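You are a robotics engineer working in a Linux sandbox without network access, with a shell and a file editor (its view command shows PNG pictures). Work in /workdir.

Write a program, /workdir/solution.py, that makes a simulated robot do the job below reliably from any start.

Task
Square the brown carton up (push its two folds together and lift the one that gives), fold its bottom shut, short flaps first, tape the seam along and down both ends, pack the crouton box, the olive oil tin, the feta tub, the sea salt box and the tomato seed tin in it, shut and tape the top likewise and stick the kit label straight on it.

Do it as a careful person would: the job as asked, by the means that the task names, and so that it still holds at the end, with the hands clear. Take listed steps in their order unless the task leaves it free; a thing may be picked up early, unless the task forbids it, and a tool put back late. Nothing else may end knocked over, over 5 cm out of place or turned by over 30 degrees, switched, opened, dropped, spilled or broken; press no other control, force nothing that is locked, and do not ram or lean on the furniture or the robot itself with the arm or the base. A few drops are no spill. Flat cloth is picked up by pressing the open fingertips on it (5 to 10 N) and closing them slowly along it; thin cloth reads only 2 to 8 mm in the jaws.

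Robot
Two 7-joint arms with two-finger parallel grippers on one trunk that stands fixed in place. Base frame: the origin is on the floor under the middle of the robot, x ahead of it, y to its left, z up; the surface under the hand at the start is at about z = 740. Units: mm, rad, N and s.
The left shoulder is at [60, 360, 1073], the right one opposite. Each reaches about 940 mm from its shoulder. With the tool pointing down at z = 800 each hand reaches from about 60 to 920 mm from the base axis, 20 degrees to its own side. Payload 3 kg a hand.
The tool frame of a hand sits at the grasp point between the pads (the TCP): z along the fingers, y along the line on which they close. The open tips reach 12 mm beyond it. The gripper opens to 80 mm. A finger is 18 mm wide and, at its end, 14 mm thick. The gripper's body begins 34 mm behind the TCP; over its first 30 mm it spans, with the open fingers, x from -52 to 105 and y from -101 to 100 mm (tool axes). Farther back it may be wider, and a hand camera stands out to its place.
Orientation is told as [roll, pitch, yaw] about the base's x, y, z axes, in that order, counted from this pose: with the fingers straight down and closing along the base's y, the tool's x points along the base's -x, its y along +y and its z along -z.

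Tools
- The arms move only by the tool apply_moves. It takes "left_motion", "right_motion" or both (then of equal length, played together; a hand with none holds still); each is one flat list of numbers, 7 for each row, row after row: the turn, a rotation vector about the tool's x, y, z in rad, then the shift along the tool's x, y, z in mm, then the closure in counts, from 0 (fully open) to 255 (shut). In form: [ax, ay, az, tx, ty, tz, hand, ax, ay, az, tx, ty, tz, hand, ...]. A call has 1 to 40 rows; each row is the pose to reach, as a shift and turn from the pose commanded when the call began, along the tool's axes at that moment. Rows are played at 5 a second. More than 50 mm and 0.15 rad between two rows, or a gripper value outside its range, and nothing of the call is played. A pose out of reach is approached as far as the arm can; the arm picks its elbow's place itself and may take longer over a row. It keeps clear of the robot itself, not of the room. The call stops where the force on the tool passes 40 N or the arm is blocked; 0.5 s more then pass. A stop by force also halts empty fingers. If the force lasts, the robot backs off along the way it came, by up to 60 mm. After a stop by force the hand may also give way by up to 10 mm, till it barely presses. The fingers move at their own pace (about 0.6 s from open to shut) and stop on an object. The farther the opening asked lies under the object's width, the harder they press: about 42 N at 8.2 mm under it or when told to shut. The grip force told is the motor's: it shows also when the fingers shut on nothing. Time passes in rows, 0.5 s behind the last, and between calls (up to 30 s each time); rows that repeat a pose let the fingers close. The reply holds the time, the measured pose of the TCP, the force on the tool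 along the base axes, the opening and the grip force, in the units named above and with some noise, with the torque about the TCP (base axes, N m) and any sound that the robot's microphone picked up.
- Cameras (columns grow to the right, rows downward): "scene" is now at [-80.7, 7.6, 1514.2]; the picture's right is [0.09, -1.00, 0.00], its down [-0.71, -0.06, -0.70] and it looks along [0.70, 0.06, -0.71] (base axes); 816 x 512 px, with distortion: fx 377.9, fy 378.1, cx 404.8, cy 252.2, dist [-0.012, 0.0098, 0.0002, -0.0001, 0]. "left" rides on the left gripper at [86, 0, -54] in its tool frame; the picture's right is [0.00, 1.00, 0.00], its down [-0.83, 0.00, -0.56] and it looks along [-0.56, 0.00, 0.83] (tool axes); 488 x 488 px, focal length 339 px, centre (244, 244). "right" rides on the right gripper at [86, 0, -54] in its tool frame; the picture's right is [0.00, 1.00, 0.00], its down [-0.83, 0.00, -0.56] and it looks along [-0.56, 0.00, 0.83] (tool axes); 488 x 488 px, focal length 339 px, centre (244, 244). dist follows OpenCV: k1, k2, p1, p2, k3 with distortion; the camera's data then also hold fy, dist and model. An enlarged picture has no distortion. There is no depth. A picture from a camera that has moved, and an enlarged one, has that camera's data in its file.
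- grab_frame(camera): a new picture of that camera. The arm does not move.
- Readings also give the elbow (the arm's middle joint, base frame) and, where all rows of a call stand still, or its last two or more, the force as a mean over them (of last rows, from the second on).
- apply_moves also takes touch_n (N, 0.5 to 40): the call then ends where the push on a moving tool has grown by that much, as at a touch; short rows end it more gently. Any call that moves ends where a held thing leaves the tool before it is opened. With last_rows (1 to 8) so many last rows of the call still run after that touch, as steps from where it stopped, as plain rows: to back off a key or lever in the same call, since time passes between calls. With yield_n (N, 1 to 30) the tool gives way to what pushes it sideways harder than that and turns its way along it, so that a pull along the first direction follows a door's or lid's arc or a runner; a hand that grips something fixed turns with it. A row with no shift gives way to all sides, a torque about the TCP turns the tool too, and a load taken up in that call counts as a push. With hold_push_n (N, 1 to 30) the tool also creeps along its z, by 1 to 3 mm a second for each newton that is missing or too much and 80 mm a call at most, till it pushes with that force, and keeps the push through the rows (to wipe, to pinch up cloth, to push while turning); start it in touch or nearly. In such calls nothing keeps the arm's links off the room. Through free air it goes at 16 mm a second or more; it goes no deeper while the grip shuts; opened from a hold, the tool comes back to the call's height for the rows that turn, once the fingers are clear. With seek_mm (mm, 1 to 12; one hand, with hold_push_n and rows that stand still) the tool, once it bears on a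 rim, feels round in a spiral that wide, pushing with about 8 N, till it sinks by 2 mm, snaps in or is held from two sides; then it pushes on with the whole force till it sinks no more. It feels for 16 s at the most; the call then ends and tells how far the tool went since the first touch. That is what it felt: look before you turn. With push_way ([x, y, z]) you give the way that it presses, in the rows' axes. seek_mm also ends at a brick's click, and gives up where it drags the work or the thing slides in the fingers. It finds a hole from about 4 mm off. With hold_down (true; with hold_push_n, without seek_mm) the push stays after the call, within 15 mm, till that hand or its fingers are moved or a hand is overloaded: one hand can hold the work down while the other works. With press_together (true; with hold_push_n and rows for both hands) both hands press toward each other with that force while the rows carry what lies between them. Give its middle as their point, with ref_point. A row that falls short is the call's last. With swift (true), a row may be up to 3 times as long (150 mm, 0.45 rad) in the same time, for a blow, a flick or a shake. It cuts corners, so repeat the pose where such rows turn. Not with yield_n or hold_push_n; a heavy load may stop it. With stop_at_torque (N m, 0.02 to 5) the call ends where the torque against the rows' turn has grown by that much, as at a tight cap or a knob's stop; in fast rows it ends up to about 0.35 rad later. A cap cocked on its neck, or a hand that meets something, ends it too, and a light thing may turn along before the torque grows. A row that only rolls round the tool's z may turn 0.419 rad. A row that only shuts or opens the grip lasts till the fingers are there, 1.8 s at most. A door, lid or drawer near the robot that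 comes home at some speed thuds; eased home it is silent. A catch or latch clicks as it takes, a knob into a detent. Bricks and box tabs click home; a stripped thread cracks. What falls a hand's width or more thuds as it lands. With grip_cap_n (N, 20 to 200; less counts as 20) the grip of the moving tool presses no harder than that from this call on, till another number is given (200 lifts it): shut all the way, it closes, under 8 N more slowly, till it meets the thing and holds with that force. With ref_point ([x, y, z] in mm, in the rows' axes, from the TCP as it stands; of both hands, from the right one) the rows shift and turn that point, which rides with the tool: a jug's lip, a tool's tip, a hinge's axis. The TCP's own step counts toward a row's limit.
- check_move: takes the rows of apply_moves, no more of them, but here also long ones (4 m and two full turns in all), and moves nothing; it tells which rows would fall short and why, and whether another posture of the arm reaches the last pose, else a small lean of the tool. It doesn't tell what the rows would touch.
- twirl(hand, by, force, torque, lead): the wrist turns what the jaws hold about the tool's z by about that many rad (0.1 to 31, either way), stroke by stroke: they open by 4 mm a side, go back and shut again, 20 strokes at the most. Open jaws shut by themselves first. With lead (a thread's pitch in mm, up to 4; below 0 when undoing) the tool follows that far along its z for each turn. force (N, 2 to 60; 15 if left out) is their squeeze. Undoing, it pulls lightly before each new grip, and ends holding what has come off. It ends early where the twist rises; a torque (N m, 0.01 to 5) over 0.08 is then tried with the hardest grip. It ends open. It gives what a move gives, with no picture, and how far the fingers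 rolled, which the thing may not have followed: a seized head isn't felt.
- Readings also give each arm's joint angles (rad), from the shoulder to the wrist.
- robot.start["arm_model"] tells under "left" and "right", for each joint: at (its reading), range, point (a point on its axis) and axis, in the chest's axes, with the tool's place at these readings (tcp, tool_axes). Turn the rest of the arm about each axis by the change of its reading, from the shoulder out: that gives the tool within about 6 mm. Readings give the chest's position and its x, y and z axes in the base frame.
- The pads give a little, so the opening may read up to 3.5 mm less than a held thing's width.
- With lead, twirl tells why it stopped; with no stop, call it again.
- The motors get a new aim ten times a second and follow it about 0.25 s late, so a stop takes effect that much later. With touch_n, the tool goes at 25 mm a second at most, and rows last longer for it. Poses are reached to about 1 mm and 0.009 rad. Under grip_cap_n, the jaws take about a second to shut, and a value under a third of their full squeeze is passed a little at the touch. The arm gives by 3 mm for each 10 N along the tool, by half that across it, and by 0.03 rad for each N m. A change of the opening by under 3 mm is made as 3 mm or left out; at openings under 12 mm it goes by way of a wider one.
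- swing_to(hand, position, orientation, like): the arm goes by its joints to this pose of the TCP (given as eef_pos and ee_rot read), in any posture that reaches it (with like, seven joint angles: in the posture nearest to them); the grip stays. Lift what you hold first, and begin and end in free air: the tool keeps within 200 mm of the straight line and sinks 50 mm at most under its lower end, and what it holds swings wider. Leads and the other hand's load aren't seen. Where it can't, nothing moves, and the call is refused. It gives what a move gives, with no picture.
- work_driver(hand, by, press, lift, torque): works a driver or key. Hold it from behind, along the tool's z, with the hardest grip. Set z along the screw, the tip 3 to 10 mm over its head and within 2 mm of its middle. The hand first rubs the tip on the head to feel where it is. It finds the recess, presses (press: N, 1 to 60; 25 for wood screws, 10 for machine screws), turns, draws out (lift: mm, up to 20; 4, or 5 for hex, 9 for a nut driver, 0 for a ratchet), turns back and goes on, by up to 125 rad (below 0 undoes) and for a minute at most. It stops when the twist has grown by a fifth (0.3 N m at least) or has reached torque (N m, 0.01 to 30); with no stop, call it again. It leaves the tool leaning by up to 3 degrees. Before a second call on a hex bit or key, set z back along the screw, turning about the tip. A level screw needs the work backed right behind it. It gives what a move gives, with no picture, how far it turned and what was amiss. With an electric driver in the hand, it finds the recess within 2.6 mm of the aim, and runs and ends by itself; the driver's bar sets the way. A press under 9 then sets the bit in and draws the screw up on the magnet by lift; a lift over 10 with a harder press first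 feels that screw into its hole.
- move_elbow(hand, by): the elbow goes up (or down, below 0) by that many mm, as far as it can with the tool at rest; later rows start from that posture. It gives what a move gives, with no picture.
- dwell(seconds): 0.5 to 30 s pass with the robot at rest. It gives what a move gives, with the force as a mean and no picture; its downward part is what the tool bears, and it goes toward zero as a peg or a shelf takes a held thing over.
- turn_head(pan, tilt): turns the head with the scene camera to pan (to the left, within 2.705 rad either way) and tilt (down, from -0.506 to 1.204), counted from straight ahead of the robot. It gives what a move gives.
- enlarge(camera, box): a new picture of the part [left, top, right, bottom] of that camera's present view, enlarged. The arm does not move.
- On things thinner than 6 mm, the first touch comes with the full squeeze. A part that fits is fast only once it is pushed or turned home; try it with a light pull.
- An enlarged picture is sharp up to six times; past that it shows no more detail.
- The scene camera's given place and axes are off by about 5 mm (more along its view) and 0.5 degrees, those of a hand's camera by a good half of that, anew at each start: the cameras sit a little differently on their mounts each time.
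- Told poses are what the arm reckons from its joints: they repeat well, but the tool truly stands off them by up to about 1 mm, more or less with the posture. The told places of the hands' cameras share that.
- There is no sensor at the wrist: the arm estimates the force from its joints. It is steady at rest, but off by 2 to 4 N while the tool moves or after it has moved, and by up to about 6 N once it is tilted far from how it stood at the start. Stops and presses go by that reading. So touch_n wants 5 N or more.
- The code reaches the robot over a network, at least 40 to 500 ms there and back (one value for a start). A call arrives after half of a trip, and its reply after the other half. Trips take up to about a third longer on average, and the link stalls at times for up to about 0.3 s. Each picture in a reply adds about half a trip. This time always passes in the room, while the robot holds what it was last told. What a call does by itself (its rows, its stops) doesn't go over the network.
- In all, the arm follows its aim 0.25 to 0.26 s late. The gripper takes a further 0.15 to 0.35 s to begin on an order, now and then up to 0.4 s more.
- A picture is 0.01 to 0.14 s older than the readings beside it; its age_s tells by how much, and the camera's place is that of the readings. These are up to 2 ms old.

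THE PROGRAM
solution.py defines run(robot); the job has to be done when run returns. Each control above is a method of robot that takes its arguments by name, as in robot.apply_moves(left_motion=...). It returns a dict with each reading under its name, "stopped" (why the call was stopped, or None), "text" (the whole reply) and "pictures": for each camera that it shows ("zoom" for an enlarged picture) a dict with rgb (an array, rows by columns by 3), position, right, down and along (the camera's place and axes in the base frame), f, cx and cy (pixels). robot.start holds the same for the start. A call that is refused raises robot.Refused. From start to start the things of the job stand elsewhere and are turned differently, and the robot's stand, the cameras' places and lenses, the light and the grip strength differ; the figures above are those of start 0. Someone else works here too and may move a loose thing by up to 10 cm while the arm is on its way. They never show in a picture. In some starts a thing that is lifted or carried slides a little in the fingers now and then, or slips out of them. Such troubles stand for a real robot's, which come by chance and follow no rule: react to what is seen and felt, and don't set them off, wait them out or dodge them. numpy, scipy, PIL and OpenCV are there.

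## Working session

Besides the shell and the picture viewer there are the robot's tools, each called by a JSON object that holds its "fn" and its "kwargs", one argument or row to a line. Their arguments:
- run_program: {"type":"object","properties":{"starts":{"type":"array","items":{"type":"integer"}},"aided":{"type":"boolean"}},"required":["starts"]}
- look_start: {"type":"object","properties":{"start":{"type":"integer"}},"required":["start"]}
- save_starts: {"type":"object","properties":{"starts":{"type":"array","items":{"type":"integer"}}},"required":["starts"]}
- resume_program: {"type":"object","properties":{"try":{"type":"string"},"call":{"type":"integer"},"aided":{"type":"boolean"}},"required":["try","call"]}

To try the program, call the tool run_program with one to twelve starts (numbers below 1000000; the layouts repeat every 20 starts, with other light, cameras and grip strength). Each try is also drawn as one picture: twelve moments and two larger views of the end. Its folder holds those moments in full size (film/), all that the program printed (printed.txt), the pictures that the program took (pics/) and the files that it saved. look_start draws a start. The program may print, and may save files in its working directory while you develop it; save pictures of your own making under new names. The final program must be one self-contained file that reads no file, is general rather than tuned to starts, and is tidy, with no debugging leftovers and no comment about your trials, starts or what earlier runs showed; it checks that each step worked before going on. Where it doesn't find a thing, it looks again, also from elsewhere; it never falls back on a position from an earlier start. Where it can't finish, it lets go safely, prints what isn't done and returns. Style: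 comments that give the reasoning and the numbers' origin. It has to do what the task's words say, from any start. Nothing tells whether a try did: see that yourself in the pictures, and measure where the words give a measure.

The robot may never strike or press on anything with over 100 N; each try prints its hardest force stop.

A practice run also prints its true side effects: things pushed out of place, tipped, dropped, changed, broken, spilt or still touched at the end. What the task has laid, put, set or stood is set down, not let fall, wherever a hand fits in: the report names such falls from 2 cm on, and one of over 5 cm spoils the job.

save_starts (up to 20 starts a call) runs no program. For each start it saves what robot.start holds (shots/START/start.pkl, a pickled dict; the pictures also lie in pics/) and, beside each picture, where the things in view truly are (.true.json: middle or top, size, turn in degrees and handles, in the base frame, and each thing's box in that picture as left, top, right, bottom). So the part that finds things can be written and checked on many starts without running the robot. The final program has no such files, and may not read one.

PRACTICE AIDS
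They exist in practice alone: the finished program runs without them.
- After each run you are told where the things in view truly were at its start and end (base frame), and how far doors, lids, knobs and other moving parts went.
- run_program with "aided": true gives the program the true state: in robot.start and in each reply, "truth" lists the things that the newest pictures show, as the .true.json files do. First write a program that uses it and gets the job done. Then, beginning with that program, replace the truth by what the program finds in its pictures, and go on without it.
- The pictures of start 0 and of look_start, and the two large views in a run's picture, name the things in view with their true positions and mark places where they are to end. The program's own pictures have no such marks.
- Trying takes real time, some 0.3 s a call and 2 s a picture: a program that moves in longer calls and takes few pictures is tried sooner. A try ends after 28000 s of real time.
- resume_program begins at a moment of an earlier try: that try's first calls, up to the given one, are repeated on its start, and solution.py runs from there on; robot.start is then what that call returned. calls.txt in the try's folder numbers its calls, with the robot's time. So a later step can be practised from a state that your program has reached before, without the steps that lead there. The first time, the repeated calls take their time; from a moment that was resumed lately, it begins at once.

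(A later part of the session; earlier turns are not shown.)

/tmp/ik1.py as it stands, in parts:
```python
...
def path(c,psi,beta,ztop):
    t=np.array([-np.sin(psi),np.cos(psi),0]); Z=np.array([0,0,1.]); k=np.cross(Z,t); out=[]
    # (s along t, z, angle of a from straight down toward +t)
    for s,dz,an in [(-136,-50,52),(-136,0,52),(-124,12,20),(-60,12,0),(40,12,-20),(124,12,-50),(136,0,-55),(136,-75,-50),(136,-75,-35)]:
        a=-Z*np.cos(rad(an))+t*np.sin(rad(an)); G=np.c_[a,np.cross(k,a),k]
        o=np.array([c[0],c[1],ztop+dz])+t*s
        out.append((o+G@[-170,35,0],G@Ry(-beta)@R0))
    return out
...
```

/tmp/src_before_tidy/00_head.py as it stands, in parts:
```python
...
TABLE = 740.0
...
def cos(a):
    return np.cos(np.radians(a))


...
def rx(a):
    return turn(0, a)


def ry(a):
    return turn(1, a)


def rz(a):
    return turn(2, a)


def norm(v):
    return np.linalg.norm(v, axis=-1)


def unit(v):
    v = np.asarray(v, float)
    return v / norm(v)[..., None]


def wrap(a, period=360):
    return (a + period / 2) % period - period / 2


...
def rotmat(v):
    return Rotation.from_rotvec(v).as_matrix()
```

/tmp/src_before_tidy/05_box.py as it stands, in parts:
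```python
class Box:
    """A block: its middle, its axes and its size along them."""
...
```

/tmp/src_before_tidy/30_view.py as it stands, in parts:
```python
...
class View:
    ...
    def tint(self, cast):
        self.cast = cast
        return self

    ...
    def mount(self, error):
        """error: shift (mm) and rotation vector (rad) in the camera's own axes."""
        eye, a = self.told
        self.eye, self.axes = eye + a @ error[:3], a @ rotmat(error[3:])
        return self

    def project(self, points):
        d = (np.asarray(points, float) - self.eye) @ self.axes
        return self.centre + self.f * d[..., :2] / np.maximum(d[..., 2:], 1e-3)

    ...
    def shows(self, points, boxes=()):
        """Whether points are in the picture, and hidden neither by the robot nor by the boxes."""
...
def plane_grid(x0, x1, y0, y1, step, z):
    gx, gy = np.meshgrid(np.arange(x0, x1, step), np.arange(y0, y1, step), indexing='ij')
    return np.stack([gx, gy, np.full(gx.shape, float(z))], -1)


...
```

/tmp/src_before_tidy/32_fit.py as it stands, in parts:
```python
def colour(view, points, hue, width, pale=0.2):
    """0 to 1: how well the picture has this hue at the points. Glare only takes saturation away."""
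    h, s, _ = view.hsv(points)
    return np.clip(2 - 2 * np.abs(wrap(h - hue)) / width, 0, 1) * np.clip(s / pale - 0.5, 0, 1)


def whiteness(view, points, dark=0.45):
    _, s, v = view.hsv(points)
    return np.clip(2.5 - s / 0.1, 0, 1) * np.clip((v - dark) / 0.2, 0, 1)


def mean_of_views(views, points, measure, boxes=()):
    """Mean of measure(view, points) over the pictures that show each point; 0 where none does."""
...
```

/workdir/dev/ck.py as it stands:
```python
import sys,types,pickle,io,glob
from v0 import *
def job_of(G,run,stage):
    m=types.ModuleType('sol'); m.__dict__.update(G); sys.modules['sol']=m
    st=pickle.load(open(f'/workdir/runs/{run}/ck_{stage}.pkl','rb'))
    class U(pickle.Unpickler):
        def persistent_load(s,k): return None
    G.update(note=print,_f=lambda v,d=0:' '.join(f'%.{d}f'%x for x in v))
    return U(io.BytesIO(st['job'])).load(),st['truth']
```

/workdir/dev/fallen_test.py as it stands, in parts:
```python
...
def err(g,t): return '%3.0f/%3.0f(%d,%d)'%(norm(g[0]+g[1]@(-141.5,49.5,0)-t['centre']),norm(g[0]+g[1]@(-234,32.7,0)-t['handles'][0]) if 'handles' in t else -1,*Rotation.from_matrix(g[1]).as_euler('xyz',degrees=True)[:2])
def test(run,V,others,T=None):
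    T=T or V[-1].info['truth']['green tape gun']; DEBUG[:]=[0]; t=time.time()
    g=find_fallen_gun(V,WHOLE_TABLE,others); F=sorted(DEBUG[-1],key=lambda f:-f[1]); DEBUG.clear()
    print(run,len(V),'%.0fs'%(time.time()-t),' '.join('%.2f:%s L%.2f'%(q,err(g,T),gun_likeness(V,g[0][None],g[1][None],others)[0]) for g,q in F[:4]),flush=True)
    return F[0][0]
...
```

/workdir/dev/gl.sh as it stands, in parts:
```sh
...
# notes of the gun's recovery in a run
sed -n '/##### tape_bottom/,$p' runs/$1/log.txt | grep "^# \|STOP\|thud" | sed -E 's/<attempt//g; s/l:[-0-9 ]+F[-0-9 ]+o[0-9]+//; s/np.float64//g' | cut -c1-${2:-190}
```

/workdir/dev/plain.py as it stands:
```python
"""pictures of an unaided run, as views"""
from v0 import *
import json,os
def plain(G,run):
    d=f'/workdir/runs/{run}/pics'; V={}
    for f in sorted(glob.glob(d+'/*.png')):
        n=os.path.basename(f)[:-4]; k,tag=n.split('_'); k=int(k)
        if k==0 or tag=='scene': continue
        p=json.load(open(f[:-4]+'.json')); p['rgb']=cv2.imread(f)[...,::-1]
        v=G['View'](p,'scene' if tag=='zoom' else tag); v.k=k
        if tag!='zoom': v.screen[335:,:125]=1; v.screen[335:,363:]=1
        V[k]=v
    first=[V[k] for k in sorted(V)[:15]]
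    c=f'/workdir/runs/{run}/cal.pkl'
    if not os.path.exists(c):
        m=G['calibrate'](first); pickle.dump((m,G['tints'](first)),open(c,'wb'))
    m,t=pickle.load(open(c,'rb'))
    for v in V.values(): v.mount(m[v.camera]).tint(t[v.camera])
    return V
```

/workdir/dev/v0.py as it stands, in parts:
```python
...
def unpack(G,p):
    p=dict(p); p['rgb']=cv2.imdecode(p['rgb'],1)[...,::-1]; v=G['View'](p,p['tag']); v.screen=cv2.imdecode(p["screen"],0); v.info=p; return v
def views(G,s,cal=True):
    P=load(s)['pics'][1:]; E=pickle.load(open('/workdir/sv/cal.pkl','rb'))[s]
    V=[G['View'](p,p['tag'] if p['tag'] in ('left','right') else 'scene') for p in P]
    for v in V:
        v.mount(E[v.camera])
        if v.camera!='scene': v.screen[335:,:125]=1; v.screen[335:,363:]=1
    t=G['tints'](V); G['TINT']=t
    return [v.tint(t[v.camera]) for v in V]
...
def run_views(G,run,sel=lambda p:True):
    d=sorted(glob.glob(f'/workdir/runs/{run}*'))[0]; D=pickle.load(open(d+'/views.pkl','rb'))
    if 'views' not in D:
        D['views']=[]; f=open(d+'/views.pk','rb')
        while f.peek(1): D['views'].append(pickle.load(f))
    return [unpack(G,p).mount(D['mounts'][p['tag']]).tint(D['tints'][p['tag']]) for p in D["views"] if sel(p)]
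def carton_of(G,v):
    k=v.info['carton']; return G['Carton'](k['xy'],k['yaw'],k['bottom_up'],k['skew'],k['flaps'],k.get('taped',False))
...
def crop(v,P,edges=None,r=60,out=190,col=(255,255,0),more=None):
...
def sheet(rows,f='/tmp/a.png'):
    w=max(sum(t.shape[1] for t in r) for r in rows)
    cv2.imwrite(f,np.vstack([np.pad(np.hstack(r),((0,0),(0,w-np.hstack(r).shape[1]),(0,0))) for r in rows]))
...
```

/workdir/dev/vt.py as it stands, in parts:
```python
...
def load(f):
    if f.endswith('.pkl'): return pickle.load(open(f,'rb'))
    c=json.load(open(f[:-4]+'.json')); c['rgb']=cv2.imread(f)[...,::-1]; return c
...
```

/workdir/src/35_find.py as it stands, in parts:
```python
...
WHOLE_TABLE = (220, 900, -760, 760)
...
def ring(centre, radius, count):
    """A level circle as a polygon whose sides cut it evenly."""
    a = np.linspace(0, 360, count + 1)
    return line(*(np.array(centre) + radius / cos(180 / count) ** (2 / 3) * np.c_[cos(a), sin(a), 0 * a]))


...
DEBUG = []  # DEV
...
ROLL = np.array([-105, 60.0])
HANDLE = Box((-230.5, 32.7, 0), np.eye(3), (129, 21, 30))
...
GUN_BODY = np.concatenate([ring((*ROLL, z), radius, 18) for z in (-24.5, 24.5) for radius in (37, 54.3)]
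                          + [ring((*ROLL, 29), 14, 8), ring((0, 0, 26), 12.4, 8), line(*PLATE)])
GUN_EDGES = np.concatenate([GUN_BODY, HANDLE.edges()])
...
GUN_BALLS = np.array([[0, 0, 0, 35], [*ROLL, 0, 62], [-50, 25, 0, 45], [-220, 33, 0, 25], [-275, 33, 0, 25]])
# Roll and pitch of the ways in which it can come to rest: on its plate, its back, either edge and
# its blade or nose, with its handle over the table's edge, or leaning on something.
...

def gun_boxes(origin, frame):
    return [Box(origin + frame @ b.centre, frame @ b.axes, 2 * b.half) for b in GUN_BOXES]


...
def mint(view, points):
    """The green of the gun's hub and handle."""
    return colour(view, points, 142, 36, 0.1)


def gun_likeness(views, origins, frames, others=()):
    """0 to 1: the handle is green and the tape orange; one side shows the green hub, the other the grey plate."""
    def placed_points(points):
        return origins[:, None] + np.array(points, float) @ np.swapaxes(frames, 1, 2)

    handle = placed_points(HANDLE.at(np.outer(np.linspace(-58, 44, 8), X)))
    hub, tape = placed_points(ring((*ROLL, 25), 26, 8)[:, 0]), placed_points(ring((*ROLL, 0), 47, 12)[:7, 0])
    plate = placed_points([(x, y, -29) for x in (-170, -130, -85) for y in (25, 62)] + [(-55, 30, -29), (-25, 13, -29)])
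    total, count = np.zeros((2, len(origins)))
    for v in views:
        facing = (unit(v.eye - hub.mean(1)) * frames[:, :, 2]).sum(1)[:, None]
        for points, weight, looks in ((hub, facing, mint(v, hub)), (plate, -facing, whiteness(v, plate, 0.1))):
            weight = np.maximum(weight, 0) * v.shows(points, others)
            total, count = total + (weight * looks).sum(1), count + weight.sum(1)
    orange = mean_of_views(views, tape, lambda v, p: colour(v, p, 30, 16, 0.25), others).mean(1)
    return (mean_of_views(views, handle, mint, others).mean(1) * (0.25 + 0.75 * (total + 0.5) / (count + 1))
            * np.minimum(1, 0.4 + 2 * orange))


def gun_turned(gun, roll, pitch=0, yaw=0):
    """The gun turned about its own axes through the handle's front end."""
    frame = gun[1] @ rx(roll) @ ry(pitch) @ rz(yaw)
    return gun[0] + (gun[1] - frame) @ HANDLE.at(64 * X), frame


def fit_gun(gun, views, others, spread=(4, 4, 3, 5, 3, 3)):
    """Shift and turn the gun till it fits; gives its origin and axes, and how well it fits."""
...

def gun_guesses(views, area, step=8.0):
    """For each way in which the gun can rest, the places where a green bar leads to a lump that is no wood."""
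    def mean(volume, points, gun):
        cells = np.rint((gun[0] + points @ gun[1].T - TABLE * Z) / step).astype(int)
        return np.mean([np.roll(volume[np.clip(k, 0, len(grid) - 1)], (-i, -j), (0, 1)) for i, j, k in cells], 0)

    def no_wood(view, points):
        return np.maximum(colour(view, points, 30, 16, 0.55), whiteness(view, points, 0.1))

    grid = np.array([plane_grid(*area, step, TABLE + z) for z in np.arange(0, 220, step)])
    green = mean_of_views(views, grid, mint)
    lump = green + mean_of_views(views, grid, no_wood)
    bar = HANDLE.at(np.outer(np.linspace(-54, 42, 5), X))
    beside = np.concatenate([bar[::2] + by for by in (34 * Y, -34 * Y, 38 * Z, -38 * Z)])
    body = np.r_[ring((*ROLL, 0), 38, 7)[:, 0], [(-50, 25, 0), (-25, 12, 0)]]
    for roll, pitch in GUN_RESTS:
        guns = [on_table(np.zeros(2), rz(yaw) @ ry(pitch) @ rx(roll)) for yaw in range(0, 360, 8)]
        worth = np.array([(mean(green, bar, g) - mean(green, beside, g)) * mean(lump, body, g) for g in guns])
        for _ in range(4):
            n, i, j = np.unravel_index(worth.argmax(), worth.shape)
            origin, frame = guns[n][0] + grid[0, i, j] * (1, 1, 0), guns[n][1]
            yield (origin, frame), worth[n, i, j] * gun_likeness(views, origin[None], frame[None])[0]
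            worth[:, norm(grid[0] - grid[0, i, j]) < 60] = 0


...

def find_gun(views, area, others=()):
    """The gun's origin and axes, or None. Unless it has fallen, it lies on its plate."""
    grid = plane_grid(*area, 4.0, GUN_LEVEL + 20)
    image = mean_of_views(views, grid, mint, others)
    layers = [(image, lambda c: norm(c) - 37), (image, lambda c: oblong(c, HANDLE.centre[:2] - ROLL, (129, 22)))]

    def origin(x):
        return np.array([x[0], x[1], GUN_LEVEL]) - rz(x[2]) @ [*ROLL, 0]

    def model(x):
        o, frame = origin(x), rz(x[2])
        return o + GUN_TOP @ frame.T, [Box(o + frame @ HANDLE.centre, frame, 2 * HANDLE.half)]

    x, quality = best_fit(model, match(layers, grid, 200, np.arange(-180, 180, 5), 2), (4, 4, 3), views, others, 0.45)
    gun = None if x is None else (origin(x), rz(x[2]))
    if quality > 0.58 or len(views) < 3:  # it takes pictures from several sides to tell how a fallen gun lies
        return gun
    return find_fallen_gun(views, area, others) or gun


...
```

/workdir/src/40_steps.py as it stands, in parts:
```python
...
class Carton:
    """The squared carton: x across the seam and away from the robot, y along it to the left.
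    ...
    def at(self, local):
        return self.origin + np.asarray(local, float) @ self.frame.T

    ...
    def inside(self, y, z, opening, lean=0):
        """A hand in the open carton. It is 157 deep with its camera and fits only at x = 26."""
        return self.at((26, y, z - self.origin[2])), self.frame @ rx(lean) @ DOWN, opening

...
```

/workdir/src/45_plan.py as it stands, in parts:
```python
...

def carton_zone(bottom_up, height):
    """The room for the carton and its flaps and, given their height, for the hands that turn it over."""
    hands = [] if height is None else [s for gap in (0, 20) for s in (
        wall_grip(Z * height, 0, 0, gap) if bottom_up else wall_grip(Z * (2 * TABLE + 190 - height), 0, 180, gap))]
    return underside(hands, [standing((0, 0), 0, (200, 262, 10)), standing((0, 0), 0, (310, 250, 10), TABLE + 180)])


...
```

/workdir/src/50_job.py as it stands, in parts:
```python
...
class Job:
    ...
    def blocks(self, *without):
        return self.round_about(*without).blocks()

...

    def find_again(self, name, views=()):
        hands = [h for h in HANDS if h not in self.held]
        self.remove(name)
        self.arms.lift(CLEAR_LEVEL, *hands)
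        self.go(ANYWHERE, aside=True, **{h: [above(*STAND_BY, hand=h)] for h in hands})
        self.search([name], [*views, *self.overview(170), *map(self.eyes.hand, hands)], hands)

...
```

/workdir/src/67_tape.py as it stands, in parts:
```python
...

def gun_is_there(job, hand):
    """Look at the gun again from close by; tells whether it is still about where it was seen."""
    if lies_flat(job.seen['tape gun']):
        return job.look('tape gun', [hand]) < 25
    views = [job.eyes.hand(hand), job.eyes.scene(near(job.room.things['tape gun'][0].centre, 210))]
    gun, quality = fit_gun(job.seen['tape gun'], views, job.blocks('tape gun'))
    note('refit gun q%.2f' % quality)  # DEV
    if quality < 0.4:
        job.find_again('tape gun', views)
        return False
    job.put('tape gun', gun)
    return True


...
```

View /tmp/a.png

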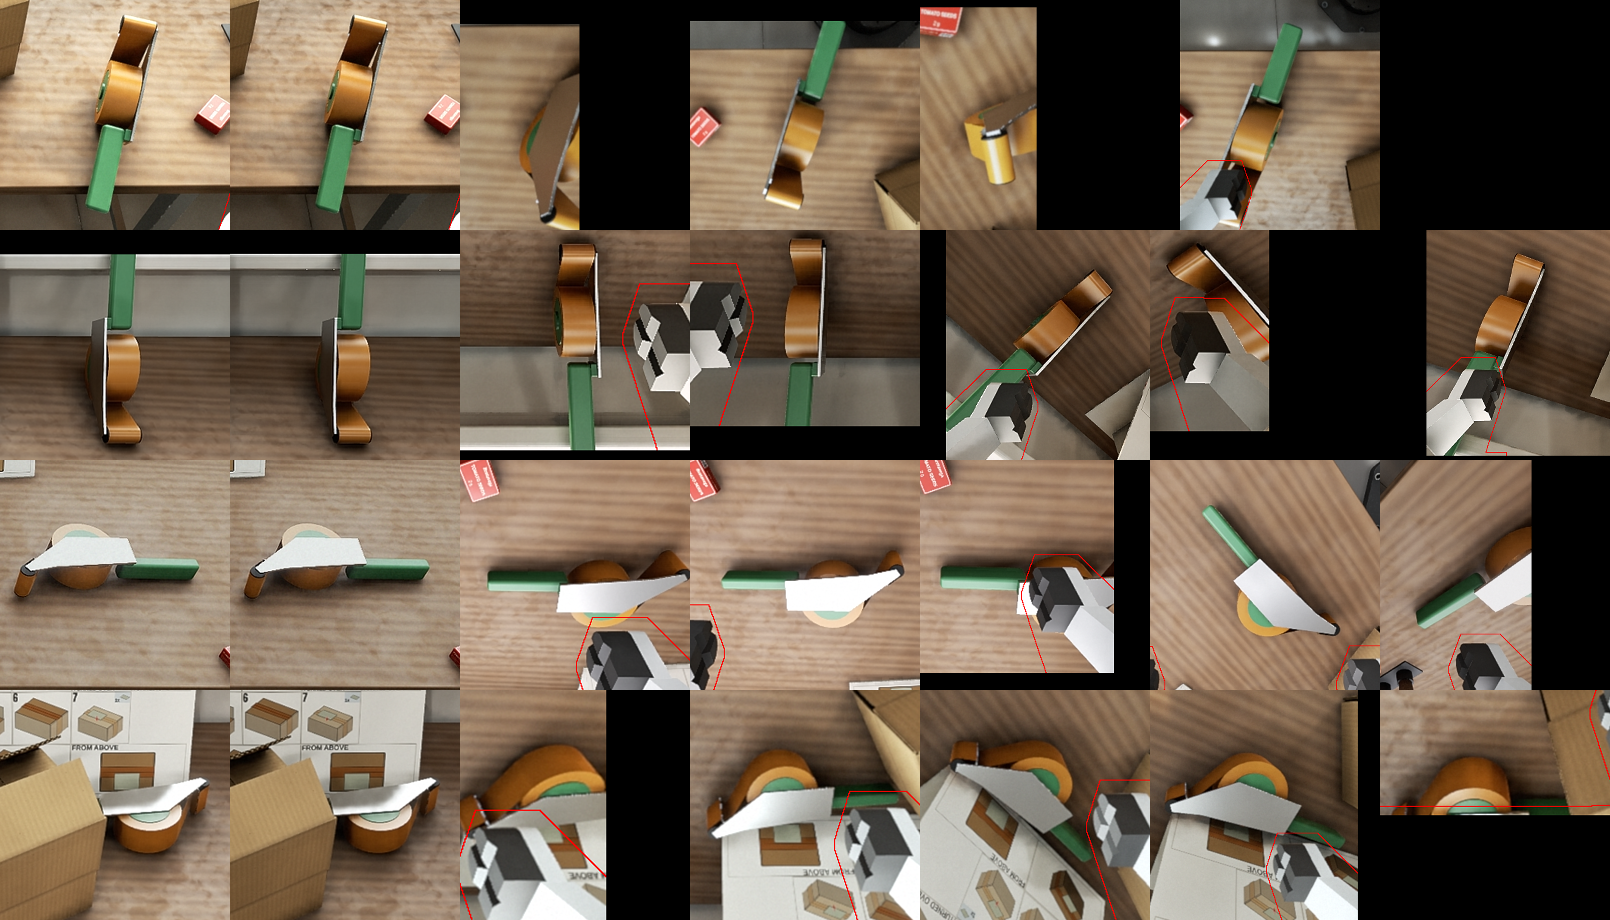

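```bash
cd /workdir && cat > /tmp/t2.py <<'E'
from fallen_test import *
def true_poses(T):
    pass
for s,n in ((1,17),(11,17),(12,17),(13,17)):
    run=f'107_start{s}'
    V=run_views(G,run,lambda p:p['stage']=='tape_bottom')[-n:]
    job,_=job_of(G,run,'tape_bottom'); job.carton=carton_of(G,V[-1]); o=job.blocks('tape gun')
    T=V[-1].info['truth']['green tape gun']
    for k in (5,17):
        g=test(run,V[:k],o)
    gs=sorted(gun_guesses(V[:5],np.add(WHOLE_TABLE,(-60,150,0,0))),key=lambda f:-f[1])
    print('  ',[ '%.2f:%s'%(w,err(g,T)) for g,w in gs[:8]])
E
./py /tmp/t2.py
```

```text
107_start1 5 4s 0.41:  7/ 14(-99,-35) L0.47 0.32: 32/  8(79,-27) L0.35
107_start1 17 11s 0.22:  2/  4(-89,-23) L0.29 0.22:  2/  4(-89,-25) L0.28
   ['0.46:172/192(-90,49)', '0.19: 62/119(-90,25)', '0.18: 23/ 23(-135,-17)', '0.15: 15/ 13(44,-5)', '0.15: 21/  7(135,-5)', '0.14: 21/ 20(-45,-17)', '0.12: 23/ 20(-90,-32)', '0.12: 14/ 16(90,-6)']
107_start11 5 4s 0.16:1109/1145(18,12) L0.50 0.16:153/ 44(43,57) L0.33
107_start11 17 9s 0.18:1103/1156(-50,-4) L0.52 0.18:1104/1155(-50,-4) L0.53
   ['0.44:115/ 26(-90,49)', '0.31: 77/ 58(-90,26)', '0.23:1141/1164(-45,-17)', '0.23:1139/1255(-45,-16)', '0.16:141/230(45,-5)', '0.16:1115/1166(45,-5)', '0.16:514/546(-90,49)', '0.15:1213/1282(44,-5)']
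107_start12 5 4s 0.44:914/1007(50,-6) L0.76 0.44:911/1007(50,-7) L0.76
107_start12 17 11s 0.32: 27/ 32(172,-1) L0.62 0.32: 27/ 32(172,-1) L0.62
   ['0.37: 41/ 43(180,-1)', '0.37: 41/ 44(135,-5)', '0.30:966/1139(90,-6)', '0.26:1028/1159(-89,-20)', '0.26:931/1097(-45,-17)', '0.24:939/1116(0,0)', '0.22:931/1108(44,-5)', '0.22:994/1152(-45,-17)']
107_start13 5 4s 0.21:757/649(54,-6) L0.37 0.21:757/649(54,-6) L0.37
107_start13 17 9s 0.14:761/693(-79,61) L0.40 0.12:758/652(68,-6) L0.27
   ['0.12:833/769(-90,49)', '0.11:766/648(-90,-20)', '0.10:101/220(-90,25)', '0.09:851/797(-90,-20)', '0.08:740/647(45,-5)', '0.07:146/273(-90,49)', '0.07:732/695(90,-6)', '0.06:776/788(-45,-17)']
```

```bash
cd /workdir && cat > dev/fcases.py <<'E'
from fallen_test import *
import re
def tposes(T):
    "candidate true poses from the centre, the handle and the tilt"
    c,h=np.array(T['centre'],float),np.array(T['handles'][0],float); a=np.array([-92.5,-16.8,0]); out=[]
    R0=Rotation.align_vectors([h-c],[a])[0].as_matrix()
    for r in np.arange(0,360,1.):
        F=R0@rotmat(unit(a)*np.radians(r)); o=c-F@(-141.5,49.5,0)
        yaw=np.degrees(np.arctan2(F[1,0],F[0,0])); tilt=np.degrees(np.arccos(F[2,2]))
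        out.append((abs(tilt-T['tilt'])+abs(wrap(yaw-T['yaw']))+0.3*max(0,TABLE-(o+GUN_EDGES@F.T)[...,2].min()),r,(o,F)))
    return min(out)[2]
def parts(views,gun,others):
    o,F=gun; pp=lambda p:o+np.array(p,float)@F.T
    handle=pp(HANDLE.at(np.outer(np.linspace(-58,44,8),X))); tape=pp(ring((*ROLL,0),47,12)[:7,0])
    return 'hand %.2f orange %.2f L %.2f'%(mean_of_views(views,handle,mint,others).mean(),mean_of_views(views,tape,lambda v,p:colour(v,p,30,16,.25),others).mean(),gun_likeness(views,o[None],F[None],others)[0])
E
cat > /tmp/t3.py <<'E'
from fcases import *
rows=[]
for s,n in ((1,17),(11,17),(12,17),(13,17)):
    run=f'107_start{s}'
    V=run_views(G,run,lambda p:p['stage']=='tape_bottom')[-n:]
    job,_=job_of(G,run,'tape_bottom'); job.carton=carton_of(G,V[-1]); o=job.blocks('tape gun')
    T=V[-1].info['truth']['green tape gun']; g=tposes(T); P=np.array(T['centre'],float)
    print(s,[v.info['truth']['green tape gun']['centre'] for v in V[::4]],err(g,T))
    for k in (5,17):
        g2,q=fit_gun(g,V[:k],o); print('  ',k,'%.2f'%q,err(g2,T),parts(V[:k],g2,o),'| true',parts(V[:k],g,o),'| no others',parts(V[:k],g,()))
    W=[v for v in V if v.inside(v.project(P))][1:6]
    rows.append([crop(v,P,g[0]+GUN_EDGES@g[1].T,190,280) for v in W])
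sheet(rows)
E
./py /tmp/t3.py
```

```text
1 [[385.0, -295.0, 786.0], [385.0, -295.0, 786.0], [385.0, -295.0, 786.0], [385.0, -295.0, 786.0], [385.0, -295.0, 786.0]]   0/  1(89,-4)
   5 0.25   7/  7(82,-6) hand 1.00 orange 0.89 L 0.31 | true hand 1.00 orange 0.97 L 0.30 | no others hand 1.00 orange 0.97 L 0.30
   17 0.18   6/  5(82,-6) hand 1.00 orange 0.84 L 0.30 | true hand 1.00 orange 0.92 L 0.28 | no others hand 1.00 orange 0.92 L 0.28
11 [[795.0, -425.0, 827.0], [795.0, -425.0, 827.0], [795.0, -425.0, 827.0], [795.0, -425.0, 827.0], [795.0, -425.0, 827.0]]   0/  1(-90,48)
   5 0.41   1/  2(-88,48) hand 0.88 orange 0.66 L 0.37 | true hand 0.88 orange 0.67 L 0.38 | no others hand 0.88 orange 0.67 L 0.38
   17 0.34   1/  2(-89,49) hand 0.88 orange 0.78 L 0.32 | true hand 0.88 orange 0.80 L 0.43 | no others hand 0.88 orange 0.80 L 0.43
12 [[671.0, -348.0, 767.0], [671.0, -348.0, 767.0], [660.0, -352.0, 767.0], [649.0, -356.0, 767.0], [635.0, -360.0, 767.0]]   0/  2(-179,-3)
   5 0.00  10/ 15(168,0) hand 0.02 orange 0.00 L 0.00 | true hand 0.00 orange 0.00 L 0.00 | no others hand 0.00 orange 0.00 L 0.00
   17 0.07  10/ 14(170,0) hand 0.35 orange 0.14 L 0.18 | true hand 0.20 orange 0.11 L 0.10 | no others hand 0.20 orange 0.11 L 0.10
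13 [[676.0, -195.0, 767.0], [676.0, -195.0, 767.0], [676.0, -195.0, 767.0], [696.0, -187.0, 767.0], [711.0, -182.0, 767.0]]   0/  1(-176,-4)
   5 0.00  13/  9(-161,0) hand 0.00 orange 0.72 L 0.00 | true hand 0.00 orange 0.53 L 0.00 | no others hand 0.00 orange 0.53 L 0.00
   17 0.11   4/  8(177,-2) hand 0.28 orange 0.68 L 0.25 | true hand 0.21 orange 0.70 L 0.19 | no others hand 0.10 orange 0.69 L 0.09
```

View /tmp/a.png

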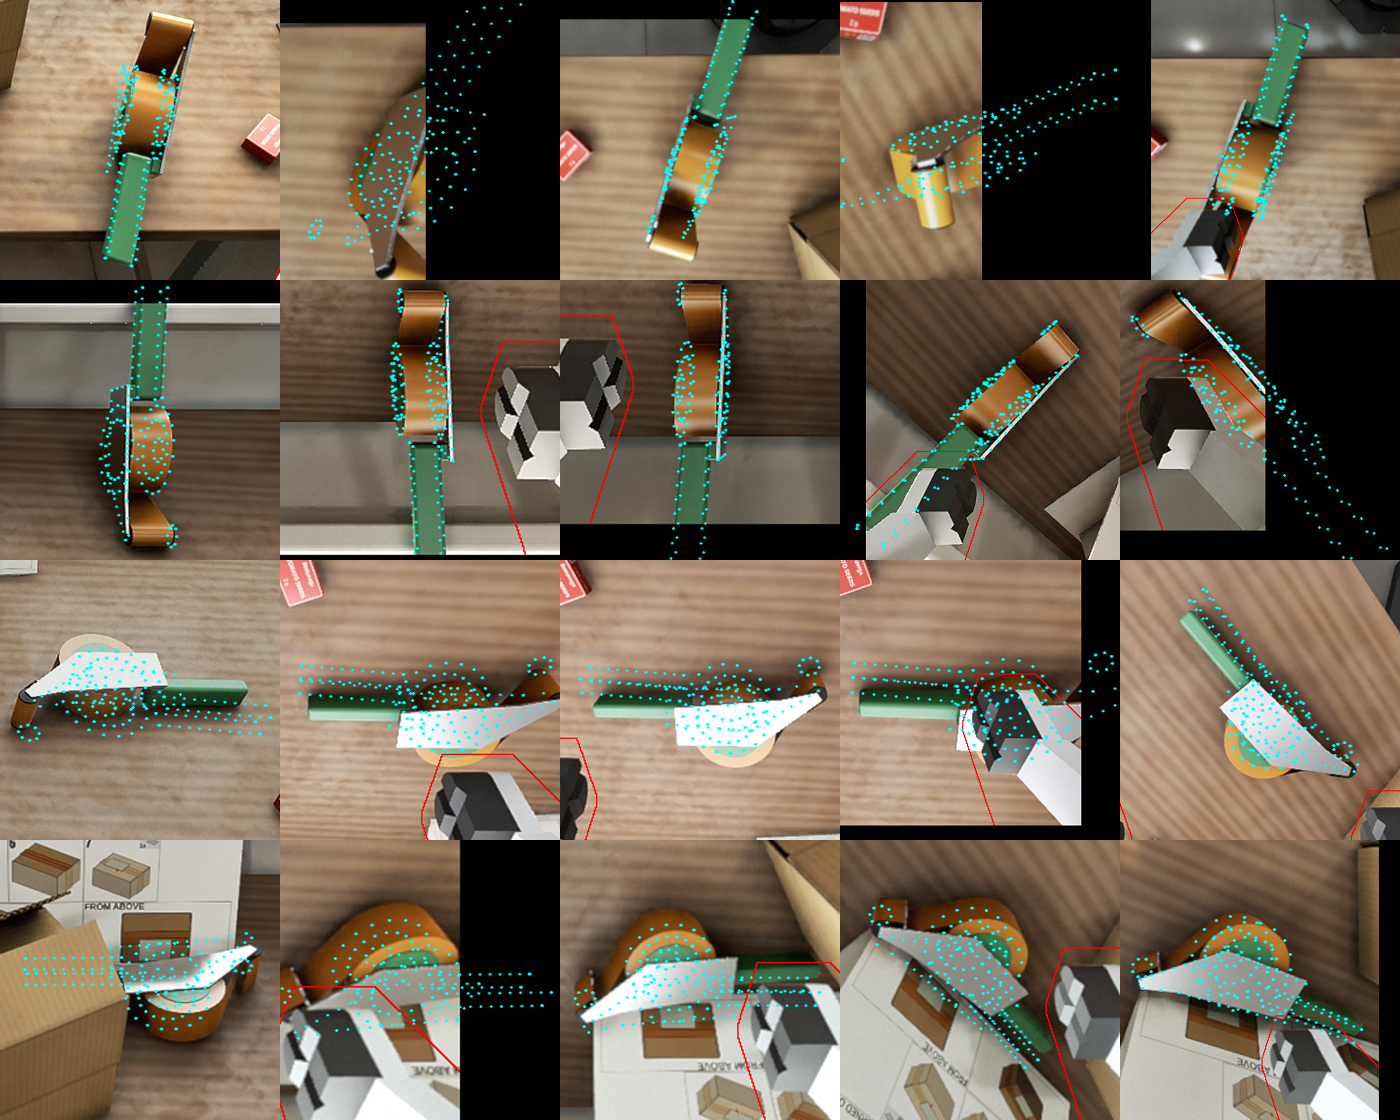

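```bash
cd /workdir && cat > dev/mkcases.py <<'E'
"collect the searches for the gun of harness runs into sv/gun_cases.pkl"
from fcases import *
import os
C=[]
for d in sorted(sum([glob.glob(f'/workdir/runs/{r}_start*') for r in sys.argv[1:]],[])):
    run=os.path.basename(d)
    if not os.path.exists(d+'/views.pk') or not os.path.exists(d+'/ck_tape_bottom.pkl'): continue
    L=[l for l in open(d+'/log.txt') if l[0].isdigit()]; tag={int(l.split()[0]):l.split()[1] for l in L}
    D=pickle.load(open(d+'/views.pkl','rb')); f=open(d+'/views.pk','rb'); P=[]
    while f.peek(1): P.append(pickle.load(f))
    job,_=job_of(G,run,'tape_bottom'); ep=[]; 
    for p in P:
        t=tag.get(p['call'],'')
        if 'find_again' in t and 'gun' in t:
            if 'overview' in t and (not ep or 'overview' not in tag[ep[-1][-1]['call']] or len(ep[-1])>=3): ep.append([])
            if ep: ep[-1].append(p)
    seen=[]
    for e in ep:
        if len(e)<5: continue
        T=e[4]['truth']['green tape gun']
        if any(norm(np.subtract(T['centre'],c))<5 for c in seen): continue
        seen.append(T['centre']); k=e[0]['carton']; job.carton=Carton(k['xy'],k['yaw'],k['bottom_up'],k['skew'],k['flaps'],k.get('taped',False))
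        nxt=[p for p in P if p['call']>e[-1]['call']][:2]; nxt=[p for p in nxt if 'gun_is_there' in tag.get(p['call'],'')]
        C.append(dict(name=f"{run.replace('_start','s')}c{e[0]['call']}",P=e,close=nxt,D=D,others=[(b.centre,b.axes,2*b.half) for b in job.blocks('tape gun')],T=T))
        print(C[-1]['name'],len(e),len(nxt),T['centre'],T['yaw'],T['tilt'])
pickle.dump(C,open('/workdir/sv/gun_cases.pkl','wb'))
E
./py dev/mkcases.py 105 106 107 | awk '{printf "%s | ", $0} NR%2==0{print ""}' | sed 's/\.0//g'
```

```text
105s112c232 5 2 [830, -321, 767] -105 176 | 105s112c256 9 2 [732, -316, 767] -102 176 | 
105s112c302 5 2 [579, -392, 789] 60 90 | 105s112c331 5 1 [622, -369, 769] 31 0 | 
106s0c181 5 1 [558, -346, 769] 21 0 | 106s1c181 5 1 [461, -313, 769] -3 0 | 
106s1c239 5 0 [384, -301, 767] -10 175 | 106s11c232 5 1 [478, -297, 769] -23 0 | 
106s11c295 5 2 [397, -326, 769] 13 0 | 106s12c157 5 1 [637, -355, 1118] 2 0 | 
106s2c178 5 2 [394, -415, 767] 66 174 | 106s2c209 5 2 [460, -371, 794] 64 90 | 
106s2c238 5 1 [465, -350, 769] 34 0 | 106s2c302 5 2 [406, -460, 767] 93 176 | 
106s2c333 15 0 [486, -281, 817] 30 90 | 106s3c192 5 1 [477, -355, 769] 39 0 | 
106s3c249 5 2 [474, -344, 767] 35 176 | 106s3c279 15 0 [545, -286, 817] 42 90 | 
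106s4c185 5 1 [463, -429, 769] 16 0 | 106s4c246 5 1 [445, -424, 769] 4 0 | 
106s4c310 5 1 [449, -437, 769] 17 0 | 107s0c181 5 1 [685, -210, 769] -13 0 | 
107s0c204 5 1 [590, -264, 769] -13 0 | 107s0c275 5 2 [773, -353, 769] 95 0 | 
107s0c345 5 2 [689, -237, 769] 83 0 | 107s1c187 7 2 [732, -317, 767] -114 176 | 
107s1c227 5 2 [397, -210, 767] 0 175 | 107s1c263 17 0 [385, -295, 786] -19 90 | 
107s11c182 17 0 [795, -425, 827] 180 90 | 107s12c162 15 2 [790, -225, 767] -107 176 | 
107s12c222 7 2 [718, -300, 769] -109 180 | 107s12c260 5 2 [585, -387, 794] 48 90 | 
107s12c289 5 1 [636, -384, 769] -11 0 | 107s12c315 5 1 [678, -391, 769] 17 0 | 
107s12c379 5 1 [635, -272, 769] -57 0 | 107s12c410 5 1 [649, -355, 769] 2 0 | 
107s12c472 5 2 [791, -346, 768] 161 174 | 107s12c501 17 0 [671, -348, 767] 92 176 | 
107s13c177 5 1 [628, -426, 769] 43 0 | 107s13c244 5 2 [665, -454, 767] 126 176 | 
107s13c274 5 2 [431, -394, 789] 70 90 | 107s13c302 5 1 [463, -421, 769] 29 0 | 
107s13c360 5 1 [488, -437, 769] 15 0 | 107s13c395 17 0 [676, -195, 767] -87 175 | 
107s2c224 5 2 [506, -490, 767] 130 176 | 107s2c254 7 2 [481, -304, 817] 76 90 | 
107s2c289 5 1 [474, -369, 769] 19 0 | 107s2c347 5 1 [579, -431, 769] 47 0 | 
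107s2c409 11 2 [747, -258, 829] 149 69 | 107s2c447 5 2 [751, -266, 769] 122 0 | 
107s3c196 5 2 [789, -246, 769] 141 0 | 107s5c159 5 1 [636, -268, 769] 7 0 | 
107s5c219 5 2 [742, -423, 767] 156 176 | 107s5c246 5 2 [800, -519, 767] 145 176 | 
107s5c271 5 2 [702, -475, 769] 145 180 | 107s5c302 5 2 [589, -223, 817] 59 90 | 
107s5c331 5 1 [606, -276, 769] 8 0 | 107s5c390 5 1 [790, -308, 769] 115 0 | 
107s5c419 5 1 [628, -268, 769] 5 0 | 
```

```bash
cd /workdir && cat > dev/gtest.py <<'E'
"find_gun on all recorded searches; prints the ones that are wrong or close to it"
from fcases import *
import multiprocessing as mp
cv2.setNumThreads(1)
C=[c for c in pickle.load(open('/workdir/sv/gun_cases.pkl','rb')) if c['T']['centre'][2]<1000]
def vs(c,P): return [unpack(G,p).mount(c['D']['mounts'][p['tag']]).tint(c['D']['tints'][p['tag']]) for p in P]
def others(c): return [Box(*b) for b in c['others']]
def miss(g,T):
    if g is None: return 999
    return max(norm(g[0]+g[1]@(-141.5,49.5,0)-T['centre']),norm(g[0]+g[1]@(-234,32.7,0)-T['handles'][0]),abs(np.degrees(np.arccos(np.clip(g[1][2,2],-1,1)))-T['tilt']))
def case(n): return [c for c in C if c['name'].startswith(n)][0]
def one(i):
    c=C[i]; V=vs(c,c['P']); o=others(c); out=''
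    for n in range(5,len(V)+1,2):
        DEBUG[:]=[0]; t=time.time(); g=find_gun(V[:n],WHOLE_TABLE,o); D=list(DEBUG); DEBUG.clear(); T=V[n-1].info['truth']['green tape gun']
        flat=max([d[0]*min(d[1]/.2,1) for d in D if isinstance(d,tuple)],default=0); F=[d for d in D if isinstance(d,list)]
        F=sorted(F[-1],key=lambda f:-f[1]) if F else []
        out+=' | %d: miss %.0f flat %.2f '%(n,miss(g,T),flat)+' '.join('%.2f/%.0f'%(q,miss(f,T)) for f,q in F[:2])+' %.0fs'%(time.time()-t)
        if g is not None or n>=9: break
    ok=miss(g,T)<12 and n==5
    return ok,c['name']+' t%d'%c['T']['tilt']+out,(F[0][1] if F else None)
if __name__=='__main__':
    I=[i for i,c in enumerate(C) if len(sys.argv)<2 or any(c['name'].startswith(a) for a in sys.argv[1:])]
    with mp.Pool(2) as p: R=p.map(one,I,1)
    for ok,t,q in R:
        if not ok or len(sys.argv)>1: print(t)
    print(sum(r[0] for r in R),'of',len(R),'fallen q:',' '.join('%.2f'%q for q in sorted(r[2] for r in R if r[0] and r[2])))
E
time OMP_NUM_THREADS=1 ./py dev/gtest.py
```

```text
105s112c256 t176 | 5: miss 999 flat 0.20 0.40/10 0.40/6 5s | 7: miss 999 flat 0.18 0.40/8 0.40/9 6s | 9: miss 2 flat 0.17 0.75/2 0.75/2 9s
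106s2c333 t90 | 5: miss 999 flat 0.42 0.40/892 0.40/892 5s | 7: miss 999 flat 0.42 0.35/891 0.31/894 6s | 9: miss 999 flat 0.17 0.22/32 0.22/32 7s
107s0c275 t0 | 5: miss 28 flat 0.60  1s
107s0c345 t0 | 5: miss 17 flat 0.62  1s
107s1c187 t176 | 5: miss 999 flat 0.36 0.19/662 0.14/637 5s | 7: miss 4 flat 0.53 0.63/4 0.62/3 7s
107s1c263 t90 | 5: miss 999 flat 0.23 0.41/14 0.32/32 6s | 7: miss 999 flat 0.21 0.28/4 0.27/4 7s | 9: miss 999 flat 0.22 0.25/4 0.25/5 8s
107s11c182 t90 | 5: miss 999 flat 0.17 0.16/1145 0.16/153 5s | 7: miss 999 flat 0.17 0.22/1169 0.21/1205 6s | 9: miss 999 flat 0.15 0.21/1156 0.20/1153 8s
107s12c162 t176 | 5: miss 999 flat 0.20 0.44/820 0.42/826 5s | 7: miss 999 flat 0.20 0.36/828 0.35/835 6s | 9: miss 999 flat 0.17 0.26/808 0.23/809 8s
107s12c222 t180 | 5: miss 999 flat 0.19 0.45/875 0.44/872 5s | 7: miss 4 flat 0.39 0.77/4 0.77/4 7s
107s12c501 t176 | 5: miss 999 flat 0.20 0.44/1007 0.44/1007 6s | 7: miss 999 flat 0.31 0.39/1007 0.38/1007 7s | 9: miss 999 flat 0.17 0.35/1010 0.35/1010 9s
107s13c395 t175 | 5: miss 999 flat 0.18 0.21/757 0.21/757 5s | 7: miss 999 flat 0.16 0.17/754 0.14/756 7s | 9: miss 999 flat 0.14 0.14/756 0.14/756 8s
107s2c254 t90 | 5: miss 999 flat 0.40 0.43/3 0.43/3 5s | 7: miss 3 flat 0.32 0.54/3 0.54/3 7s
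107s2c409 t69 | 5: miss 999 flat 0.28 0.26/231 0.23/162 5s | 7: miss 999 flat 0.28 0.21/138 0.20/1031 6s | 9: miss 999 flat 0.28 0.16/1032 0.15/1036 7s
45 of 58 fallen q: 0.49 0.57 0.57 0.61 0.62 0.62 0.63 0.63 0.63 0.64 0.64 0.66 0.68 0.70 0.72 0.74 0.74 0.74 0.75
real	2m45.185s
user	5m20.768s
sys	0m4.680s
```

```bash
cd /workdir && cp src/35_find.py /tmp/35_old.py && cat > /tmp/e.py <<'E'
import re
f='/workdir/src/35_find.py'; s=open(f).read()
a=s.index('# Roll and pitch of the ways in which'); b=s.index('def gun_boxes')
s=s[:a]+'\n\n'+s[b:]
a=s.index('def gun_likeness'); b=s.index('def gun_turned')
s=s[:a]+'''def gun_likeness(views, origins, frames, others=()):
    """0 to 1: the handle is green and the tape orange; one side shows the green hub, the other the grey plate."""
    def placed_points(points):
        return origins[:, None] + np.array(points, float) @ np.swapaxes(frames, 1, 2)

    handle = placed_points(HANDLE.at(np.outer(np.linspace(-58, 44, 8), X)))
    hub, tape = placed_points(ring((*ROLL, 25), 26, 8)[:, 0]), placed_points(ring((*ROLL, 0), 47, 12)[:7, 0])
    plate = placed_points([(x, y, -29) for x in (-170, -130, -85) for y in (25, 62)] + [(-55, 30, -29), (-25, 13, -29)])
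    total, count = np.zeros((2, len(origins)))
    for v in views:
        facing = (unit(v.eye - hub.mean(1)) * frames[:, :, 2]).sum(1)[:, None]
        for points, weight, looks in ((hub, facing, mint(v, hub)), (plate, -facing, whiteness(v, plate, 0.1))):
            weight = np.maximum(weight - 0.4, 0) * v.shows(points, others)  # seen aslant, the plate mirrors the wood
            total, count = total + (weight * looks).sum(1), count + weight.sum(1)
    orange = mean_of_views(views, tape, lambda v, p: colour(v, p, 30, 16, 0.25), others).mean(1)
    return (mean_of_views(views, handle, mint, others).mean(1) * (0.3 + 0.7 * (total + 1.4) / (count + 2))
            * np.minimum(1, 0.4 + 2 * orange))


'''+s[b:]
a=s.index('def gun_guesses'); b=s.index('def find_gun(')
s=s[:a]+'''def gun_guesses(views, area, others, step=8.0):
    """Ways for the gun to lie where a green bar leads to a lump on the table that is no wood."""
    def mean(volume, middles, points):
        cells = np.rint((middles[:, None] + points - grid[0, 0, 0]) / step).astype(int)
        return volume.flat[np.ravel_multi_index(cells.T[[2, 0, 1]], volume.shape, 'clip')].mean(0)

    def no_wood(view, points):
        return np.maximum(colour(view, points, 30, 16, 0.55), whiteness(view, points, 0.1))

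    grid = np.array([plane_grid(*area, step, TABLE + z) for z in np.arange(-40, 230, step)])
    green = mean_of_views(views, grid, mint, others)
    lump = green + mean_of_views(views, grid, no_wood, others)
    middles = grid[(green > 0.45) & (grid[..., 2] < TABLE + 190)]
    middles = middles[::1 + len(middles) // 6000]
    bar = np.outer(np.linspace(-54, 42, 5), X)
    beside = np.concatenate([bar[::2] + by for by in (34 * Y, -34 * Y, 38 * Z, -38 * Z)])
    body = np.r_[ring((*ROLL, 0), 38, 7)[:, 0], [(-50, 25, 0), (-25, 12, 0)]] - HANDLE.centre
    guesses = []
    for yaw, pitch in itertools.product(range(0, 360, 8), range(-40, 71, 10)):
        way = rz(yaw) @ ry(pitch)
        worth = mean(green, middles, bar @ way.T) - mean(green, middles, beside @ way.T)
        bars, worth = middles[worth > 0.3], worth[worth > 0.3]
        for roll in range(0, 360, 30) if len(bars) else ():
            frame = way @ rx(roll)
            afloat = bars[:, 2] - TABLE + ((GUN_BODY - HANDLE.centre) @ frame[2]).min()
            score = worth * mean(lump, bars, body @ frame.T) / (1 + (afloat / 25) ** 2)
            guesses += [(score[i], bars[i], frame) for i in np.argsort(-score)[:3]]
    if not guesses:
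        return
    score, middles, frames = map(np.array, zip(*guesses))
    origins = middles - frames @ HANDLE.centre
    score *= gun_likeness(views, origins, frames, others)
    for _ in range(24):
        i = score.argmax()
        yield (origins[i], frames[i]), score[i]
        score[(norm(origins - origins[i]) < 70) & ((frames * frames[i]).sum((1, 2)) > 1 + 2 * cos(40))] = 0


def find_fallen_gun(views, area, others=()):
    """The origin and axes of a gun that may lie on its edge or its back, or lean on something; and the fit's worth."""
    def refit(fits, count, spread):
        return [fit_gun(gun, views, others, spread) for gun, _ in sorted(fits, key=lambda f: -f[1])[:count]]

    fits = refit(gun_guesses(views, np.add(area, (-60, 150, 0, 0)), others), 24, (7, 7, 6, 9, 4, 4))  # up to the wall
    # The handle alone fits however the gun is rolled about it.
    fits += [fit_gun(gun_turned(gun, roll), views, others, (5, 5, 5, 9, 3, 3))
             for gun, _ in refit(fits, 1, (4, 4, 3, 5, 3, 3)) for roll in range(0, 360, 24)]
    for count, scale in ((8, 1.7), (4, 1.7), (2, 1.2), (2, 0.7)):
        fits = refit(fits, count, scale * np.array((4, 4, 3, 4, 3, 3)))
    if DEBUG: DEBUG.append(fits)  # DEV
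    gun, quality = max(fits, key=lambda f: f[1], default=(None, 0))
    return gun if quality > 0.45 else None


'''+s[b:]
open(f,'w').write(s)
E
./py /tmp/e.py; time OMP_NUM_THREADS=1 ./py dev/gtest.py
```

```text
105s112c256 t176 | 5: miss 999 flat 0.20 0.33/266 0.26/61 18s | 7: miss 999 flat 0.18 0.39/9 0.24/66 24s | 9: miss 2 flat 0.17 0.75/2 0.75/2 29s
105s112c331 t0 | 5: miss 999 flat 0.20 0.36/1089 0.35/1090 19s
106s2c333 t90 | 5: miss 33 flat 0.42 0.55/33 0.38/166 18s
107s0c275 t0 | 5: miss 28 flat 0.60  1s
107s0c345 t0 | 5: miss 17 flat 0.62  1s
107s1c187 t176 | 5: miss 999 flat 0.36 0.18/135 0.11/83 14s | 7: miss 3 flat 0.53 0.62/3 0.61/4 21s
107s1c227 t175 | 5: miss 42 flat 0.33 0.61/42 0.60/31 16s
107s1c263 t90 | 5: miss 123 flat 0.23 0.65/123 0.63/144 17s
107s12c162 t176 | 5: miss 999 flat 0.20 0.16/790 0.09/166 17s | 7: miss 5 flat 0.20 0.45/5 0.45/129 22s
107s12c222 t180 | 5: miss 999 flat 0.19 0.37/197 0.21/58 18s | 7: miss 4 flat 0.39 0.77/4 0.77/5 24s
107s12c501 t176 | 5: miss 999 flat 0.20 0.34/4 0.26/128 20s | 7: miss 999 flat 0.31 0.35/50 0.33/48 24s | 9: miss 999 flat 0.17 0.30/19 0.27/9 29s
107s13c395 t175 | 5: miss 999 flat 0.18 0.20/85 0.15/132 17s | 7: miss 999 flat 0.16 0.32/1023 0.25/1001 21s | 9: miss 109 flat 0.14 0.48/109 0.33/1028 26s
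107s2c254 t90 | 5: miss 999 flat 0.40 0.43/3 0.34/214 17s | 7: miss 3 flat 0.32 0.57/3 0.57/3 23s
107s5c246 t176 | 5: miss 14 flat 0.17 0.50/14 0.32/514 16s
107s5c302 t90 | 5: miss 70 flat 0.37 0.61/70 0.60/71 17s
43 of 58 fallen q: 0.57 0.59 0.61 0.62 0.62 0.63 0.63 0.63 0.66 0.68 0.70 0.71 0.74 0.74 0.74 0.75 0.76
real	6m43.820s
user	12m45.370s
sys	0m28.635s
```

```bash
cd /workdir && cat > /tmp/t4.py <<'E'
from gtest import *
rows=[]
def job_(n):
    c=case(n); V=vs(c,c['P'][:5]); o=others(c); T=V[-1].info['truth']['green tape gun']; P=np.array(T['centre'],float)
    DEBUG[:]=[0]; find_fallen_gun(V,WHOLE_TABLE,o); g,q=max(DEBUG[-1],key=lambda f:f[1]); DEBUG.clear()
    t=tposes(T); t2,q2=fit_gun(t,V,o)
    txt=f"{n} best {q:.2f} {err(g,T)} {parts(V,g,o)} | true {q2:.2f} {err(t2,T)} {parts(V,t2,o)}"
    W=[v for v in V if v.inside(v.project(P))][-2:]
    return txt,[crop(v,P,g[0]+GUN_EDGES@g[1].T,200,260) for v in W]
with mp.Pool(2) as p: R=p.map(job_,['107s1c263','107s1c227','107s5c302','106s2c333','107s12c501','107s12c222','105s112c331','107s12c162','107s1c187'],1)
for t,_ in R: print(t)
T=[(r+[0*r[0]])[:2] for _,r in R]
sheet([sum(T[i:i+3],[]) for i in (0,3,6)])
E
OMP_NUM_THREADS=1 ./py /tmp/t4.py
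```

```text
107s1c263 best 0.65 101/123(82,9) hand 1.00 orange 0.71 L 0.79 | true 0.45   7/  7(82,-6) hand 1.00 orange 0.89 L 0.54
107s1c227 best 0.61  40/ 42(176,-2) hand 0.96 orange 0.54 L 0.92 | true 0.63   1/  3(178,-5) hand 1.00 orange 0.47 L 0.96
107s5c302 best 0.61  68/ 70(-140,24) hand 1.00 orange 0.86 L 0.79 | true 0.70   1/  2(-87,26) hand 0.78 orange 0.52 L 0.68
106s2c333 best 0.55  33/ 30(-77,48) hand 1.00 orange 0.85 L 0.79 | true 0.09   5/  5(-88,27) hand 0.12 orange 0.52 L 0.10
107s12c501 best 0.34   4/  4(179,-4) hand 0.98 orange 0.01 L 0.39 | true 0.42   1/  3(174,-2) hand 1.00 orange 0.07 L 0.51
107s12c222 best 0.37 101/197(-27,41) hand 0.96 orange 0.64 L 0.76 | true 0.41   6/  9(-178,-1) hand 0.39 orange 0.91 L 0.37
105s112c331 best 0.36 940/1089(-48,-16) hand 1.00 orange 0.68 L 0.79 | true 0.57   2/  1(-1,0) hand 0.96 orange 0.85 L 0.56
107s12c162 best 0.16 790/750(-129,41) hand 0.54 orange 0.68 L 0.42 | true 0.00   5/ 10(179,-5) hand 0.00 orange 0.70 L 0.00
107s1c187 best 0.18  70/ 88(8,-40) hand 0.73 orange 0.06 L 0.30 | true 0.04   2/  0(-179,-2) hand 0.04 orange 0.78 L 0.04/workdir/dev/fcases.py:9: RuntimeWarning: invalid value encountered in arccos
  yaw=np.degrees(np.arctan2(F[1,0],F[0,0])); tilt=np.degrees(np.arccos(F[2,2]))
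/workdir/dev/fcases.py:9: RuntimeWarning: invalid value encountered in arccos
  yaw=np.degrees(np.arctan2(F[1,0],F[0,0])); tilt=np.degrees(np.arccos(F[2,2]))
```

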